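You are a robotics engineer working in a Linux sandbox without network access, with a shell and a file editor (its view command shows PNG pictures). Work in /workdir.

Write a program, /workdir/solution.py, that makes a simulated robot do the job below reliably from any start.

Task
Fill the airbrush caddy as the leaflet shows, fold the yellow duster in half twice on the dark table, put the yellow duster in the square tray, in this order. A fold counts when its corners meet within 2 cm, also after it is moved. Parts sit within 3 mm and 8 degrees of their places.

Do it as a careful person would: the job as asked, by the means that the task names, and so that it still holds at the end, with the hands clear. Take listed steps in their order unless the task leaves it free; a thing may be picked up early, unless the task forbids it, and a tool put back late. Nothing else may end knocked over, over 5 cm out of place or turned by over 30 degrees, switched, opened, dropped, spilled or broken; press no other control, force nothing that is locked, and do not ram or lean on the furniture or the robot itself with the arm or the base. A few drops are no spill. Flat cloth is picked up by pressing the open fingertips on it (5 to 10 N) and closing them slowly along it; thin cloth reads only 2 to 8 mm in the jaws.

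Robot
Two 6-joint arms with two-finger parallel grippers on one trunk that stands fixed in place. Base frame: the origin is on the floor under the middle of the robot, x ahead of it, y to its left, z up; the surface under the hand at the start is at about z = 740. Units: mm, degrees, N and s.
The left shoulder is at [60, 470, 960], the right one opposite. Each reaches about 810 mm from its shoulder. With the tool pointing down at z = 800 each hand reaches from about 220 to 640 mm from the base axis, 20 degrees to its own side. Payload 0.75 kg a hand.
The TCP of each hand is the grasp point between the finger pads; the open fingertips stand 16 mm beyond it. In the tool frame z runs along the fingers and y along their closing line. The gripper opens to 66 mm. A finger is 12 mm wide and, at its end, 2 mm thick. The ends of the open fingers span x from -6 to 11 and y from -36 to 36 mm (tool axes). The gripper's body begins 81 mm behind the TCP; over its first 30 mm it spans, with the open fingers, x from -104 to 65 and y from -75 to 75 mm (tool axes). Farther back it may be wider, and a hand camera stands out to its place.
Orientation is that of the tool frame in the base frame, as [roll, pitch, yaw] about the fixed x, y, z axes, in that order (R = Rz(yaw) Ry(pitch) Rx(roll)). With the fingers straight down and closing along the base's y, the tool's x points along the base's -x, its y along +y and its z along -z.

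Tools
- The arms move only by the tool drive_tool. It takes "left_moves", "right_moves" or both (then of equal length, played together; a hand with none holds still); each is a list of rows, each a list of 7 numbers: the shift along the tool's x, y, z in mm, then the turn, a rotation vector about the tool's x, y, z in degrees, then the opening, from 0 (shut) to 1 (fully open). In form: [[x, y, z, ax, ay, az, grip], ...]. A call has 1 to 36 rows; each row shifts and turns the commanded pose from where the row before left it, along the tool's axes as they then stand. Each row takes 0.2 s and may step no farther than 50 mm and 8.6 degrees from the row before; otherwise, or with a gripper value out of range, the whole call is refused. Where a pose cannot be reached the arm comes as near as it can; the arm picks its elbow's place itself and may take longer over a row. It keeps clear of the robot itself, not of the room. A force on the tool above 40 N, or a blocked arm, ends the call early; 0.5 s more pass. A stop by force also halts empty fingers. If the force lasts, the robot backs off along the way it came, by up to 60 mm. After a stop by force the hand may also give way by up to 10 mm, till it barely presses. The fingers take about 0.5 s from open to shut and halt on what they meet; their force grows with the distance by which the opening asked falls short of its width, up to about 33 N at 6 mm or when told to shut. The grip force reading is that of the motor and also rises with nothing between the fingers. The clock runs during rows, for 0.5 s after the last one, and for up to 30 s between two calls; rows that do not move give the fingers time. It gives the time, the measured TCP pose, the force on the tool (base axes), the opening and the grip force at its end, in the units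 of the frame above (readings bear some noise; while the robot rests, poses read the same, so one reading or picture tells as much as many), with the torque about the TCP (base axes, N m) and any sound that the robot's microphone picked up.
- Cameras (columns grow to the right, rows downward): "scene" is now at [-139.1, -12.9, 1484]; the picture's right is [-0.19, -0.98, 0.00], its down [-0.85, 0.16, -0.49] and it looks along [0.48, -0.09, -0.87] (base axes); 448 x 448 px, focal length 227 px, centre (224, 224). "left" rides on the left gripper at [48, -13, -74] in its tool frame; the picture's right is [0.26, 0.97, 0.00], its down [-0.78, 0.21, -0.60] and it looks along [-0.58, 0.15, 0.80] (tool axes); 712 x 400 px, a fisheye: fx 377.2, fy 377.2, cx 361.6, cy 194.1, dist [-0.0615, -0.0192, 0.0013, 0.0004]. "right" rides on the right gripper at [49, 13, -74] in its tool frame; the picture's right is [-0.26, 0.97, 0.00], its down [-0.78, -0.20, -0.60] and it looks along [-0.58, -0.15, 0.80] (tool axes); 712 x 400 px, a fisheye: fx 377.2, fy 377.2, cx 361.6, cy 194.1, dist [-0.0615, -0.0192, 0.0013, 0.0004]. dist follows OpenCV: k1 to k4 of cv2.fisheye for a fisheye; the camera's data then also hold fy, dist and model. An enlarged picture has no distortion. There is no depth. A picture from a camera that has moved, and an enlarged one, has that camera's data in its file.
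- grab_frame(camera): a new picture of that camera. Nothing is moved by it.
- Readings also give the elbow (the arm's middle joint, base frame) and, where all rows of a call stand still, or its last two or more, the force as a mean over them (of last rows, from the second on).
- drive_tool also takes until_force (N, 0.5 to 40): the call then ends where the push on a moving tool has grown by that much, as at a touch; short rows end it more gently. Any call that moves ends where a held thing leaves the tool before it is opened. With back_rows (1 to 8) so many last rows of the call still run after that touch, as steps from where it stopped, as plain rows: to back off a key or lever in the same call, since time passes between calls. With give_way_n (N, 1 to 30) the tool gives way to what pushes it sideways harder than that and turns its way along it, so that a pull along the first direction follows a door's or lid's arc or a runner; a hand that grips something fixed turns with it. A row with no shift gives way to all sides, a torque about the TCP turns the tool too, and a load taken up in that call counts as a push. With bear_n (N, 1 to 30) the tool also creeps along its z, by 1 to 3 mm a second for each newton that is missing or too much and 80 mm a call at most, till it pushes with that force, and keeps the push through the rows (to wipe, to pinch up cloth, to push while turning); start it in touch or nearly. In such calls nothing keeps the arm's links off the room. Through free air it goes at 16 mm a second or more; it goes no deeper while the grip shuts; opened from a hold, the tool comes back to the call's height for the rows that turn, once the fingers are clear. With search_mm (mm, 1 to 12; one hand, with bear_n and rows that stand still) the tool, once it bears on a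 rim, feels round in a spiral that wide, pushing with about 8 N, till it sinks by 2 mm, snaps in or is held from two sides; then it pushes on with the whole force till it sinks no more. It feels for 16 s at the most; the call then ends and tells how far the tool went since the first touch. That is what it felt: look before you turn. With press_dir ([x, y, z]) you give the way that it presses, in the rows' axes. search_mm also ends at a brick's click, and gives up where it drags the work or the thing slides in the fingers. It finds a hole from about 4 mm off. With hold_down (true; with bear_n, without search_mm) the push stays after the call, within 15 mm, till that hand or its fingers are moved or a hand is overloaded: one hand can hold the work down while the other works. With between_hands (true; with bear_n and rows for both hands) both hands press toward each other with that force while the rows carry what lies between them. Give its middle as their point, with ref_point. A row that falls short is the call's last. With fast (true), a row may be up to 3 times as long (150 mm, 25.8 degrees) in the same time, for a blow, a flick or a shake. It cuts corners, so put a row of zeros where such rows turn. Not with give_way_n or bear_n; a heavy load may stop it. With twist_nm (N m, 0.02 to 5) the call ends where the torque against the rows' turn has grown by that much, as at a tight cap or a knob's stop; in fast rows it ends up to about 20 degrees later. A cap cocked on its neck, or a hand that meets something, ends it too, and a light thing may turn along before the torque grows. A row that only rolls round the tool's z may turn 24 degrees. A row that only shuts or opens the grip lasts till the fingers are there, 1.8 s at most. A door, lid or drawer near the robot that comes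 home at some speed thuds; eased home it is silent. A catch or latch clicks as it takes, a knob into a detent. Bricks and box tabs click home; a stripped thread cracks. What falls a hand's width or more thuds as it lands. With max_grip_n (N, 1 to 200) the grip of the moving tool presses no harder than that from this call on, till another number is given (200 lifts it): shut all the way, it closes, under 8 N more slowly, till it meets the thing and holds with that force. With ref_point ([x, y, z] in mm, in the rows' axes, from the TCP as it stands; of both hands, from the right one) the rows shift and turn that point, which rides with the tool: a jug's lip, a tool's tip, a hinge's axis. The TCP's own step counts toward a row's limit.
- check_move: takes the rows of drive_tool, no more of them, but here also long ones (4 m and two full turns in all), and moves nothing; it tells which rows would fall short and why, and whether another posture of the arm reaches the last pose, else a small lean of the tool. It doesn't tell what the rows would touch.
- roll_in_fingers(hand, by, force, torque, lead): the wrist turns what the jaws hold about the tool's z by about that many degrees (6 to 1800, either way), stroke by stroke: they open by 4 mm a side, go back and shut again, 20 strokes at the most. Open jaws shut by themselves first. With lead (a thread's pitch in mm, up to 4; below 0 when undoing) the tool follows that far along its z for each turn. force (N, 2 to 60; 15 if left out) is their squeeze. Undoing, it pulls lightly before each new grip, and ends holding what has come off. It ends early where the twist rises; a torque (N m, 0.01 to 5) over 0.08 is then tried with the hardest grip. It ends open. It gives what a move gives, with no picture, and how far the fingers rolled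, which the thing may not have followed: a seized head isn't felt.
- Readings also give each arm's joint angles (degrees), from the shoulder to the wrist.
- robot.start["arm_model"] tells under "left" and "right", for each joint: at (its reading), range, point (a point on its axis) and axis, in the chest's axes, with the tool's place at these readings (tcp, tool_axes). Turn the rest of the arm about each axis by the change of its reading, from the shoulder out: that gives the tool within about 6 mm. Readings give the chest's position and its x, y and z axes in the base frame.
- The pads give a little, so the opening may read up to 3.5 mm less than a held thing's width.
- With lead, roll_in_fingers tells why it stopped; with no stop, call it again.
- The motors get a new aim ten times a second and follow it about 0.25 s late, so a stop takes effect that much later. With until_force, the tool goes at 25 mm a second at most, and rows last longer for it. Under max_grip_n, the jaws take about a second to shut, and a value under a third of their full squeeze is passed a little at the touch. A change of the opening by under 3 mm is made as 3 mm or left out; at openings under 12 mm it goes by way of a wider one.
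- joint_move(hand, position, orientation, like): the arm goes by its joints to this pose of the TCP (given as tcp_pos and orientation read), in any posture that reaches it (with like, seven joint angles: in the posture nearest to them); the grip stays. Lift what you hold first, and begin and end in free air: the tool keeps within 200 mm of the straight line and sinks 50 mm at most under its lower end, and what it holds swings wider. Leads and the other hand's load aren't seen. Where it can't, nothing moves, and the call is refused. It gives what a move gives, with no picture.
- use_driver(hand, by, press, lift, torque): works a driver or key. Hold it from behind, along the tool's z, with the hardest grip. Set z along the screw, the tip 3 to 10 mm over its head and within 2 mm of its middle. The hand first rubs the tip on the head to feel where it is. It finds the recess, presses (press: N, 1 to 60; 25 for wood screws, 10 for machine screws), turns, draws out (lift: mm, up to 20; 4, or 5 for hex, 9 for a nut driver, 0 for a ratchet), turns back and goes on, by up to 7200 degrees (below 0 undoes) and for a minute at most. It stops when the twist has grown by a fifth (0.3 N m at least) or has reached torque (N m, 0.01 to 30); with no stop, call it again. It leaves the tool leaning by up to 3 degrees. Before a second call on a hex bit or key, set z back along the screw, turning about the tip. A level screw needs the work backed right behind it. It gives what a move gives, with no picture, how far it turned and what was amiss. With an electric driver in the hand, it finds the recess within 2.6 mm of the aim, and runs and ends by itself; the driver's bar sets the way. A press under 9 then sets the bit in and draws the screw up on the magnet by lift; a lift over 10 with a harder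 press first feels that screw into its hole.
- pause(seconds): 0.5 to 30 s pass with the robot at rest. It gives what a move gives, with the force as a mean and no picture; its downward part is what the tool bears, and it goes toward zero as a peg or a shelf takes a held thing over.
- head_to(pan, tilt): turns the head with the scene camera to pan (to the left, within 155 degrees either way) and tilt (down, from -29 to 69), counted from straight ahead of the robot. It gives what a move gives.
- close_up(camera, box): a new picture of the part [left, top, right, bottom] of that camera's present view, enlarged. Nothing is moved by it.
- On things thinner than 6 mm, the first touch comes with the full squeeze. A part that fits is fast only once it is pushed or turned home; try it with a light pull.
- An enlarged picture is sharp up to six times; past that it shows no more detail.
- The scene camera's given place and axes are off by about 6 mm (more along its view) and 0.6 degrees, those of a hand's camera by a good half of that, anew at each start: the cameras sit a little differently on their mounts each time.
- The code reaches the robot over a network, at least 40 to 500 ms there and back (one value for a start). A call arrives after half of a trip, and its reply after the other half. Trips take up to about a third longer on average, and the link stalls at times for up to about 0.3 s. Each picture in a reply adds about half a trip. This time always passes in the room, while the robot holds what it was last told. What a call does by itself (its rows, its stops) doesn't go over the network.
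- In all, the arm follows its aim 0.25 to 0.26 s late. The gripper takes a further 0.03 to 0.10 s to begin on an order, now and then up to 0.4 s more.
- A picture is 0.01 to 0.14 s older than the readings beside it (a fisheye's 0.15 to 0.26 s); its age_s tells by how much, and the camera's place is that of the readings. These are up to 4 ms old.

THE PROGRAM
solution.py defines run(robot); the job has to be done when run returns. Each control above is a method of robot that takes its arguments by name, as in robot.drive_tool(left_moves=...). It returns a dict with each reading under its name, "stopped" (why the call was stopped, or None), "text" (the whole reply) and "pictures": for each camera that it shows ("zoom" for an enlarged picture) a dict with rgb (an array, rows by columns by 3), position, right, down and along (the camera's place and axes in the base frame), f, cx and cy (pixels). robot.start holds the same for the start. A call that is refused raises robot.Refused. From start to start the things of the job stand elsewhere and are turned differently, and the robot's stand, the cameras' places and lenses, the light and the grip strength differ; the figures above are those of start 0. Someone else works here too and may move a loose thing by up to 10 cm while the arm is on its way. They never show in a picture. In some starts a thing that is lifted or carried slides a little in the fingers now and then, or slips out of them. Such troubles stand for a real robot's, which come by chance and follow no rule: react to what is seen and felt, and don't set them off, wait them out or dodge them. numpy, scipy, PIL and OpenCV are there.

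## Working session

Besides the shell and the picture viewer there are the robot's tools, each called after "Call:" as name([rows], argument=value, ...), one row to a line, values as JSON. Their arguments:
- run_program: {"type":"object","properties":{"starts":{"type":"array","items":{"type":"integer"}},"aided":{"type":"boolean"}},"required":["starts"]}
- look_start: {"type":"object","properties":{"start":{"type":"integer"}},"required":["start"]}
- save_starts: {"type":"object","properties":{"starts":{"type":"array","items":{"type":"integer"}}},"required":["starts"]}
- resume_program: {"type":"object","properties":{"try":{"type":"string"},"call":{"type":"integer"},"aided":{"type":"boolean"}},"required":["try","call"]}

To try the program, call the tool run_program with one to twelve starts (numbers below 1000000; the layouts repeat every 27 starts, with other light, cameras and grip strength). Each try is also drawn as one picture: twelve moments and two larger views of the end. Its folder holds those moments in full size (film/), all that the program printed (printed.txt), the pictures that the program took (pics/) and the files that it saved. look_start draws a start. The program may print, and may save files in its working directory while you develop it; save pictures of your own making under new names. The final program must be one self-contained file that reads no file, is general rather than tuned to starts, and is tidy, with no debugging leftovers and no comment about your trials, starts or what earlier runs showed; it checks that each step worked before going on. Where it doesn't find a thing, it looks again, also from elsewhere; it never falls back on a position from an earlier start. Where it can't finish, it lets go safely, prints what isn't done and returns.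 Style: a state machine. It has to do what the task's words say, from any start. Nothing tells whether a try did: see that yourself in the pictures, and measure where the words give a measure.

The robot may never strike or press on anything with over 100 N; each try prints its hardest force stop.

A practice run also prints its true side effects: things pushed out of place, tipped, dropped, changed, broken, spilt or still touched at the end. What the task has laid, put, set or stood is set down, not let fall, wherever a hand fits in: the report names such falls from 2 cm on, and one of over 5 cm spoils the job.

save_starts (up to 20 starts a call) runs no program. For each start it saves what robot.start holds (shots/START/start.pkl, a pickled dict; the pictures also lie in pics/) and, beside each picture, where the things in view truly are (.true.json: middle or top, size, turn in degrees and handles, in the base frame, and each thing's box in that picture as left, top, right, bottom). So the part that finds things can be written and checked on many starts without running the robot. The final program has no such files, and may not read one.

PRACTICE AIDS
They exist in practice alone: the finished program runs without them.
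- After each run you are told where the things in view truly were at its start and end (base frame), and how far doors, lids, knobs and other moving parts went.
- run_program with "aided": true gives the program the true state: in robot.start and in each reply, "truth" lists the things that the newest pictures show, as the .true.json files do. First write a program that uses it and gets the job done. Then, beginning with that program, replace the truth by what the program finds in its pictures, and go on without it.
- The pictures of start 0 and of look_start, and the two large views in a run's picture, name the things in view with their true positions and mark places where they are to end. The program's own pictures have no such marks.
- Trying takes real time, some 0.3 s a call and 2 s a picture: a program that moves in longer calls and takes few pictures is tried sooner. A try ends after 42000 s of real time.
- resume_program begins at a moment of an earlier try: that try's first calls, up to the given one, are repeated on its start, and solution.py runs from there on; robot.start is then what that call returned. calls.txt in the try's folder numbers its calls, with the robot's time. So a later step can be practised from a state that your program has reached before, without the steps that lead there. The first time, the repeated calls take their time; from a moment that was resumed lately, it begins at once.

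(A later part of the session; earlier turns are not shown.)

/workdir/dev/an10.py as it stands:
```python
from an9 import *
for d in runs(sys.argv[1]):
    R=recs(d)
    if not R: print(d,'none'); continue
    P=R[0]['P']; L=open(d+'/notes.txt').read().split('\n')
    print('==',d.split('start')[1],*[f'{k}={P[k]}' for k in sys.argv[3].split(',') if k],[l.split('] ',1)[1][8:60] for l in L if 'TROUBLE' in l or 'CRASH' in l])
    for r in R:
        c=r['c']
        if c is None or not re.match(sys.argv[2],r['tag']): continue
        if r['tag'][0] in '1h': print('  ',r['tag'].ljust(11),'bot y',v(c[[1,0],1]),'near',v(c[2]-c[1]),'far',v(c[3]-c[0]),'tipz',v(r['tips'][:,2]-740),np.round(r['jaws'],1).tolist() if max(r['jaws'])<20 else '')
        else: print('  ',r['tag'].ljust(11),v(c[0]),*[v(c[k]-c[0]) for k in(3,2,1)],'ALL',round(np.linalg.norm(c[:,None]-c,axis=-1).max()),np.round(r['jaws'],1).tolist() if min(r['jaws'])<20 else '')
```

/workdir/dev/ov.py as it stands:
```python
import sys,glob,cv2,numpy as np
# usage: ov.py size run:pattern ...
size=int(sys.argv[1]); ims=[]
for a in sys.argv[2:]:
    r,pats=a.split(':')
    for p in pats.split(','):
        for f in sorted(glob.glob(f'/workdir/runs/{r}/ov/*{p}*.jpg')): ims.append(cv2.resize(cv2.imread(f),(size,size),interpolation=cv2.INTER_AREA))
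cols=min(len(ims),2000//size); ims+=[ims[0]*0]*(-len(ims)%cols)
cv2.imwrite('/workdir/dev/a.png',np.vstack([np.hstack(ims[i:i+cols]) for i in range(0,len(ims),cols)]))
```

```bash
cd /workdir/dev; python an10.py 026 '^(half|quarter|rumpled|stowed|2 (held|laid|opened|let go|smoothed|released))$' inset 2>&1 | uniq | cut -c1-150; sed -n '/def over/,/^def stow/p' src_026/70_cloth.py
```

```text
== 1381 inset=(0, 13, 18, 0, 0) ['fold_again the duster is not in the fingers', 'fold_again a pose is out of reach']
   half        bot y (-45,-28) near (1,-4,12) far (-5,-7,14) tipz (298,299) 
   2 held      (536,-24,741) (-5,-8,14) (-232,-23,26) (-228,-25,18) ALL 235 [7.3, 0.0]
   half        bot y (-43,-24) near (-3,-1,3) far (-5,-8,14) tipz (296,292) 
   half        bot y (-44,-25) near (-2,-2,4) far (-5,-7,14) tipz (295,293) 
   2 held      (526,-21,741) (-4,-8,14) (-229,-21,14) (-227,-24,17) ALL 230 [3.1, 2.8]
   2 laid      (477,-13,741) (-6,0,9) (-29,4,17) (-27,1,20) ALL 34 [3.1, 2.8]
   2 opened    (477,-13,741) (-4,0,2) (13,8,13) (-13,-2,20) ALL 29 
   2 smoothed  (479,-14,741) (-4,0,2) (14,8,13) (1,2,16) ALL 23 [0.0, 0.0]
   quarter     (479,-14,741) (-4,0,2) (14,8,13) (1,2,16) ALL 23 
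== 1413 inset=(0, 13, 18, 0, 0) ['fold_again a pose is out of reach']
   half        bot y (-20,-14) near (3,-46,3) far (-4,-32,4) tipz (302,302) 
   half        bot y (-20,-14) near (3,-45,3) far (-4,-32,4) tipz (298,294) 
   2 held      (541,-8,741) (-2,-31,4) (-242,-69,20) (-211,-14,14) ALL 252 [2.7, 3.4]
   2 laid      (473,-23,741) (-6,-31,6) (-35,-62,40) (-37,-8,15) ALL 82 [2.7, 3.4]
   2 opened    (472,-24,741) (-4,-31,4) (11,-52,1) (-20,-14,22) ALL 53 
   2 smoothed  (474,-25,741) (-4,-32,3) (11,-53,1) (-15,-11,22) ALL 54 [0.0, 0.0]
   quarter     (474,-25,741) (-4,-32,3) (11,-53,1) (-15,-11,22) ALL 54 
== 1443 inset=(0, 13, 18, 0, 0) ['fold_again a pose is out of reach']
   half        bot y (-25,-16) near (-1,-8,12) far (-7,-5,12) tipz (300,302) 
   half        bot y (-23,-16) near (0,-8,11) far (-7,-5,12) tipz (296,295) 
   2 held      (551,-10,741) (-20,6,12) (-241,-15,17) (-243,-14,22) ALL 244 [2.2, 1.6]
   2 laid      (511,-10,741) (-18,15,6) (-38,13,16) (-38,14,21) ALL 46 [2.2, 1.6]
   2 opened    (510,-9,741) (-17,14,6) (-18,10,18) (-28,16,13) ALL 35 
   2 smoothed  (511,-9,741) (-17,15,5) (-11,10,16) (-28,16,13) ALL 35 [0.0, 0.0]
   quarter     (511,-9,741) (-17,15,5) (-11,10,16) (-28,16,13) ALL 35 
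== 1463 inset=(0, 13, 18, 0, 0) ['fold_again only one layer is in the fingers', 'fold_again only one layer is in the fingers', 'fold_again only one la
   half        bot y (-41,-28) near (2,5,12) far (-7,5,14) tipz (298,303) 
   2 held      (630,-27,741) (-11,7,13) (-245,-6,24) (-258,-18,0) ALL 259 [1.7, 1.6]
   2 opened    (616,-34,741) (-10,6,13) (-260,-3,10) (-257,-16,0) ALL 260 
   half        bot y (-50,-34) near (-3,13,10) far (-10,6,13) tipz (299,296) 
   2 held      (623,-33,741) (-10,7,13) (-242,-5,25) (-254,-20,0) ALL 255 [1.7, 1.6]
   2 opened    (616,-30,741) (-10,7,13) (-257,-12,16) (-255,-30,0) ALL 258 
   half        bot y (-60,-30) near (-2,18,16) far (-10,7,13) tipz (300,297) 
   2 held      (616,-27,741) (-10,6,13) (-234,-11,25) (-253,-40,0) ALL 256 [1.8, 2.5]
   2 opened    (609,-28,741) (-10,6,13) (-258,-16,15) (-256,-42,0) ALL 259 
   half        bot y (-70,-28) near (-2,26,15) far (-10,6,13) tipz (298,297) 
   2 held      (610,-26,741) (-10,6,13) (-240,-12,29) (-255,-41,1) ALL 258 [2.0, 7.7]
   2 opened    (593,-25,741) (-9,6,13) (-260,-22,10) (-252,-50,0) ALL 261 
   half        bot y (-75,-25) near (-8,28,10) far (-9,6,13) tipz (300,297) 
== 1522 inset=(0, 13, 18, 0, 0) []
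   half        bot y (-42,-28) near (0,-9,13) far (-14,-51,3) tipz (300,302) 
   2 held      (619,-10,741) (-9,-53,4) (-230,-47,22) (-228,-41,21) ALL 236 [5.2, 2.1]
   2 laid      (528,-22,741) (-5,-39,6) (-30,-20,25) (-29,-15,23) ALL 44 [4.9, 2.1]
   2 opened    (528,-23,741) (-4,-39,3) (17,-21,7) (-5,-17,12) ALL 39 
   2 smoothed  (529,-23,741) (-5,-39,3) (16,-21,8) (-7,-17,11) ALL 39 [0.0, 0.0]
   quarter     (529,-23,741) (-5,-39,3) (16,-21,8) (-7,-17,11) ALL 39 
== 1547 inset=(0, 13, 18, 0, 0) []
   half        bot y (1,13) near (1,-15,12) far (-9,-48,5) tipz (301,298) 
   2 held      (623,29,741) (-7,-50,5) (-234,-42,29) (-231,-34,13) ALL 240 [7.0, 2.4]
   2 laid      (531,35,741) (-9,-48,6) (-31,-16,32) (-34,-17,14) ALL 49 [7.0, 2.2]
   2 opened    (531,35,741) (-9,-49,3) (-4,-18,24) (-26,-23,36) ALL 50 
   2 smoothed  (532,34,741) (-9,-48,3) (5,-20,4) (-6,-12,17) ALL 49 [0.0, 0.0]
   quarter     (532,34,741) (-9,-48,3) (5,-20,4) (-6,-12,17) ALL 49 
== 1582 inset=(0, 13, 18, 0, 0) []
   half        bot y (-41,-33) near (3,3,13) far (-8,-2,13) tipz (299,299) 
   2 held      (595,-31,741) (-8,-2,13) (-241,-4,25) (-247,-12,19) ALL 248 [2.0, 1.9]
   2 laid      (500,-36,741) (-8,6,11) (-23,9,23) (-30,-1,23) ALL 38 [2.0, 1.8]
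   2 opened    (500,-36,741) (-8,5,11) (-13,8,21) (-18,0,16) ALL 26 
   2 smoothed  (502,-38,741) (-7,9,7) (-10,12,10) (-18,5,13) ALL 23 [0.0, 0.0]
   quarter     (502,-38,741) (-7,9,7) (-10,12,10) (-18,5,13) ALL 23 
== 1658 inset=(0, 13, 18, 0, 0) ['fold_again only one layer is in the fingers', 'fold_again the move was stopped: stopped in row 4 (r', 'fold_again on
   half        bot y (-38,-28) near (1,-6,11) far (-4,-5,12) tipz (300,301) 
   2 held      (611,-22,741) (-9,-2,12) (-241,-20,12) (-257,-22,0) ALL 258 [1.8, 1.8]
   2 opened    (591,-16,741) (-9,-1,12) (-260,-29,-1) (-256,-31,0) ALL 262 
   half        bot y (-47,-16) near (-4,2,-1) far (-9,-1,12) tipz (300,295) 
   half        bot y (-51,-27) near (1,-5,1) far (-12,2,12) tipz (297,295) 
   2 held      (556,-31,741) (-11,3,11) (-225,-21,-1) (-243,-28,-28) ALL 246 [2.2, 4.3]
   2 opened    (545,-28,741) (-12,2,12) (-212,-31,-45) (-210,-27,-47) ALL 219 
   half        bot y (-55,-28) near (-2,-4,2) far (-12,2,12) tipz (297,296) 
   2 held      (543,-30,741) (-11,2,12) (-213,-21,-48) (-211,-21,-50) ALL 219 [0.0, 0.0]
   half        bot y (-51,-30) near (-2,0,2) far (-11,2,12) tipz (295,294) 
   2 held      (543,-30,741) (-11,2,12) (-213,-21,-48) (-211,-21,-50) ALL 219 [0.0, 0.0]
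/workdir/runs/026_start3030 none
/workdir/runs/026_start3038 none
/workdir/runs/026_start3039 none
/workdir/runs/026_start3047 none
    def over(self, corners, short, height):
        """Where the fingertips are when the held corners are a little short of others, with the edge just taut."""
        points = at_height(corners - self.outward * self.inset - self.ahead * (self.tab + short) + X * P['shift'] * (self.layers == 1), height)
        return points.mean(0) + unit(points - points.mean(0)) * (self.span + P['stretch']) / 2

    def corners_seen(self, corners, within):
        """The corners that lie ahead, as far as the hand cameras see them near to where they were thought to be."""
        corners = at_height(corners, self.layers)
        for index, (arm, outward) in enumerate(zip(self.arms, self.outward)):
            view = arm.look(frame_at(corners[index], 45))
            before = corners[index].copy()  # dev
            with suppress(Trouble):
                corner = cloth_corner(view, corners[index], self.ahead + outward)
                if norm(corner - corners[index]) < within:
                    corners[index] = corner
            mark(view, 'corner', [before, corners[index]]); note('corner', arm.name, corners[index], corners[index] - before)  # dev
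        return corners

    def lay_on(self, corners, radius):
        """Bring the held corners down on the ones that lie ahead, let go and smooth them.
        The layers do not slide on each other: where the corners end is decided as the fold closes."""
        thickness, lead = 4 * self.layers, P['lead'][self.layers]
        corners = self.corners_seen(corners, 60)
        self.go(self.over(corners, radius - self.tab, radius - self.tab + 2), self.over(corners, 90 - lead, thickness + 85), play=12, pace=0.3)
        corners = self.corners_seen(corners, 40)
        if self.layers == 1:
            self.ahead = unit(np.cross(self.sides @ corners, Z))
        self.onward = self.ahead * 24 + Z * 10
        for height in (66, 40):
            goals = self.over(corners, height - lead, thickness + height)
            self.go(goals, play=8, pace=0.12)
            if height > 50:
                self.settle(goals)
            probe(f'at {height}', self.arms[:1], dict(corners=corners, goals=goals))  # dev
        corners = self.corners_seen(corners, 8)
        higher = P['drop'] - 9 + 0.4 * np.maximum(-self.attitudes[:, 1:], 0)
        goals = self.over(corners, -P['beyond'][self.layers], thickness + 9) + higher * (Z - 0.25 * self.ahead)
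        self.go(goals + Z * 3 - self.ahead * 2, play=8, pace=0.15)
        self.settle(goals)
        probe('laid', self.arms, dict(corners=corners, goals=goals))  # dev
        self.let_go()
        self.flatten(corners)
        self.leave()

    def flatten(self, corners):
        """Push over the kink that the fingers have left in the edge, and press it down."""
        for inset in self.inset + np.array([2, 12, 22]):
            spots = at_height(corners - self.outward * inset, 4 * self.layers + 2)
            with suppress(Trouble):
                *way, ends = [self.stance(spots - self.ahead * back + Z * up, play=10) for back, up in ((26, 26), (26, 15), (18, 6), (5, 0))]
                break
        else:
            return
        self.through(way[:1], 0.3, 0)
        self.through(way[1:2], 0.2)
        self.settle((way[1] @ np.r_[TIP, 1])[:, :3], 3)
        drive({arm: np.vstack([arm.route(np.concatenate([straight(arm.T, near, count=3), straight(near, end, count=3)])),
                               self.pressing(arm, [shifted(end, -Z * 2)] * 3)])
               for arm, near, end in zip(self.arms, way[2], ends)}, free=False)
        note('pressed', *[np.r_[tips(arm) - carry(end, TIP), arm.read('wrist_force')] for arm, end in zip(self.arms, ends)])  # dev
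        probe('stroked', self.arms)  # dev
        self.through([shifted(self.poses, Z * 25)], 0.2, free=False)
        probe('smoothed', self.arms)  # dev

    def let_go(self):
        """Open the finger ahead, so that the edge falls that way."""
        widths = np.linspace(8, 44, 5)
        ways = [np.array([shifted(T, (Z * abs(T[2, 1]) + self.ahead) * (width - 4) / 2 + self.ahead * P['push'] * max(width - 17, 0) / 27)
                          for width in widths]) for T in self.poses]
        drive({arm: arm.route(way) for arm, way in zip(self.arms, ways)}, widths, False)
        self.onward = Z * 5
        self.through([shifted(self.poses, Z * 18)], 0.2)
        probe('opened', self.arms)  # dev

    def slide(self, start, shift):
        """Press the shut fingers on the cloth and draw it over the table."""
        (arm,), (T,) = self.arms, self.stance(at_height(start, 2 * self.layers)[None])
        travel(self.world, arm, shifted(T, Z * 30), 0)
        arm.move(shifted(T, Z * 6), pace=0.3)
        arm.follow(np.vstack([arm.route(straight(arm.T, T, count=2)), self.pressing(arm, [T, *straight(T, shifted(T, shift), 0.15)])]), free=False)
        self.through([shifted(self.poses, Z * 30)], 0.2, free=False)

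    def leave(self):
        up = self.points + Z * 30
        aside = up + Z * 30 + [Y * 70 * arm.side for arm in self.arms]
        self.through(self.way_to(self.points, up, play=8) + self.way_to(up, aside, play=8))


def fold_once(world, left, right):
    """Take the duster up by its near edge, turn it, lay half of it down and the other half on that."""
    near_right, far_right, far_left, near_left = world.duster.corners
    span = (near_right + near_left - far_right - far_left) / 2
    length, width = norm(span), norm(near_left - near_right)
    x = max(world.table_edge + 12 + width / 2, 422)
    lowest, highest = world.tray.middle[1] + 105 + (P['room'] if x < 480 else 12) + length / 4, world.board_edge - 18 - length / 4
    middle = np.array([x, np.clip(-110, lowest, highest), 0])
    pinch = Pinch(world, {left: -1, right: 1}, unit(span), (20, 4), 1)
    pinch.take(np.array([near_left, near_right]))

    hang = length - pinch.tab
    spokes, edge = np.outer((-1, 1), X) * pinch.span / 2, middle + Y * length / 4
    start, turned = pinch.points, wrap(-90 - bearing(pinch.ahead))
    high = at_height(edge + Y * np.clip(world.board_edge - edge[1], 15, 45), hang + 17)
    pinch.go(at_height(start, 110), high - X * 40 + spokes @ turn(-Z * turned).T, high + spokes, turned=turned)
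    probe('turned')  # dev
    pinch.go(at_height(edge - Y * 35 + spokes, hang - 15), at_height(edge - Y * (length / 2 + 8) + spokes, length / 2 - 18), pace=0.3)
    pinch.reverse()
    probe('half down', (), dict(edge=edge))  # dev
    pinch.lay_on(at_height(edge + pinch.outward * width / 2, 1), length / 2)


def fold_again(world, left, right):
    """Turn the near end of the halved duster over onto its far end."""
    near_right, far_right, far_left, near_left = world.duster.corners
    span = (near_right + near_left - far_right - far_left) / 2
    pinch = Pinch(world, {left: -1, right: 1}, unit(span), (24, -12) if P['cameras'] < 0 else (28, -20), 2, P['cameras'])
    pinch.take(np.array([near_left, near_right]))
    pinch.go(at_height(pinch.points, 55), play=8, pace=0.25)
    under = pinch.left_behind(left, pinch.outward[0])
    note('under', under); probe('taken'); probe('taken', pinch.arms); under = judged(under)  # dev
    if under > 0.5:
        pinch.go(at_height(pinch.points + pinch.ahead * 6, 14), play=8, pace=0.25)
        pinch.let_go()
        pinch.leave()
        raise Trouble('only one layer is in the fingers')
    pinch.reverse()
    back = np.clip(pinch.points[:, 0].mean() - max(world.table_edge - 5, 300), 0, 60)
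    pinch.go(at_height(pinch.points - pinch.ahead * back, norm(span) / 2 - 18), pace=0.3)
    probe('risen')  # dev
    pinch.lay_on(np.array([far_left, far_right]) - pinch.ahead * (55 + back), norm(span) / 2)


def stow(world, left, right):
```

```bash
cd /workdir/dev; cp -r ../src src_029; sed -n '/def reverse/,/^$/p' src_026/70_cloth.py; python ov.py 330 029_start2442:c_1_half_down 029_start2354:c_1_half_down 029_start2494:c_1_half_down 029_start2348:c_1_half_down 029_start2583:c_1_half_down 029_start2473:c_1_half_down 029_start2306:c_2_before,c_2_held 029_start2348:c_2_before,c_2_held ; grep -n "def visible" -A14 ../src/30_vision.py; grep -n "def frame_at" -A5 ../src/*.py
```

```text
    def reverse(self):
        """Call the opposite direction ahead."""
        self.ahead, self.attitudes, self.sides, self.leans = -self.ahead, -self.attitudes, -self.sides, -self.leans

112:    def visible(self, points, things):
113-        """Which points are in the picture and not behind one of the things."""
114-        clear = self.covers(self.project(points))
115-        ray, far = unit(self.eye - points), norm(self.eye - points)
116-        for thing in list(things) + ([self.hand] if self.hand else []):
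117-            slack = 0.5 if thing is self.hand else -0.12
118-            nearest = ((thing.middle - points) * ray).sum(1)
119-            miss = norm(points + ray * nearest[:, None] - thing.middle)
120-            half = np.sqrt(np.maximum(thing.shape.reach ** 2 - miss ** 2, 0))
121-            first, last = np.maximum(nearest - half, 0.7), np.minimum(nearest + half, far - 8)
122-            check = np.flatnonzero(clear & (last > first) & (half > 0))
123-            if len(check):
124-                steps = first[check, None] + (last - first)[check, None] * np.linspace(0, 1, 40) ** 1.5
125-                way = points[check, None] + steps[..., None] * ray[check, None]
126-                clear[check] = thing.distance(way).min(1) > slack
../src/60_parts.py:11:def frame_at(point, half):
../src/60_parts.py-12-    return point + half * np.array([X + Y, X - Y, Y - X, -X - Y])
../src/60_parts.py-13-
../src/60_parts.py-14-
../src/60_parts.py-15-def park(world, arm):
../src/60_parts.py-16-    """Take a hand out to its side, where it hides nothing."""
```

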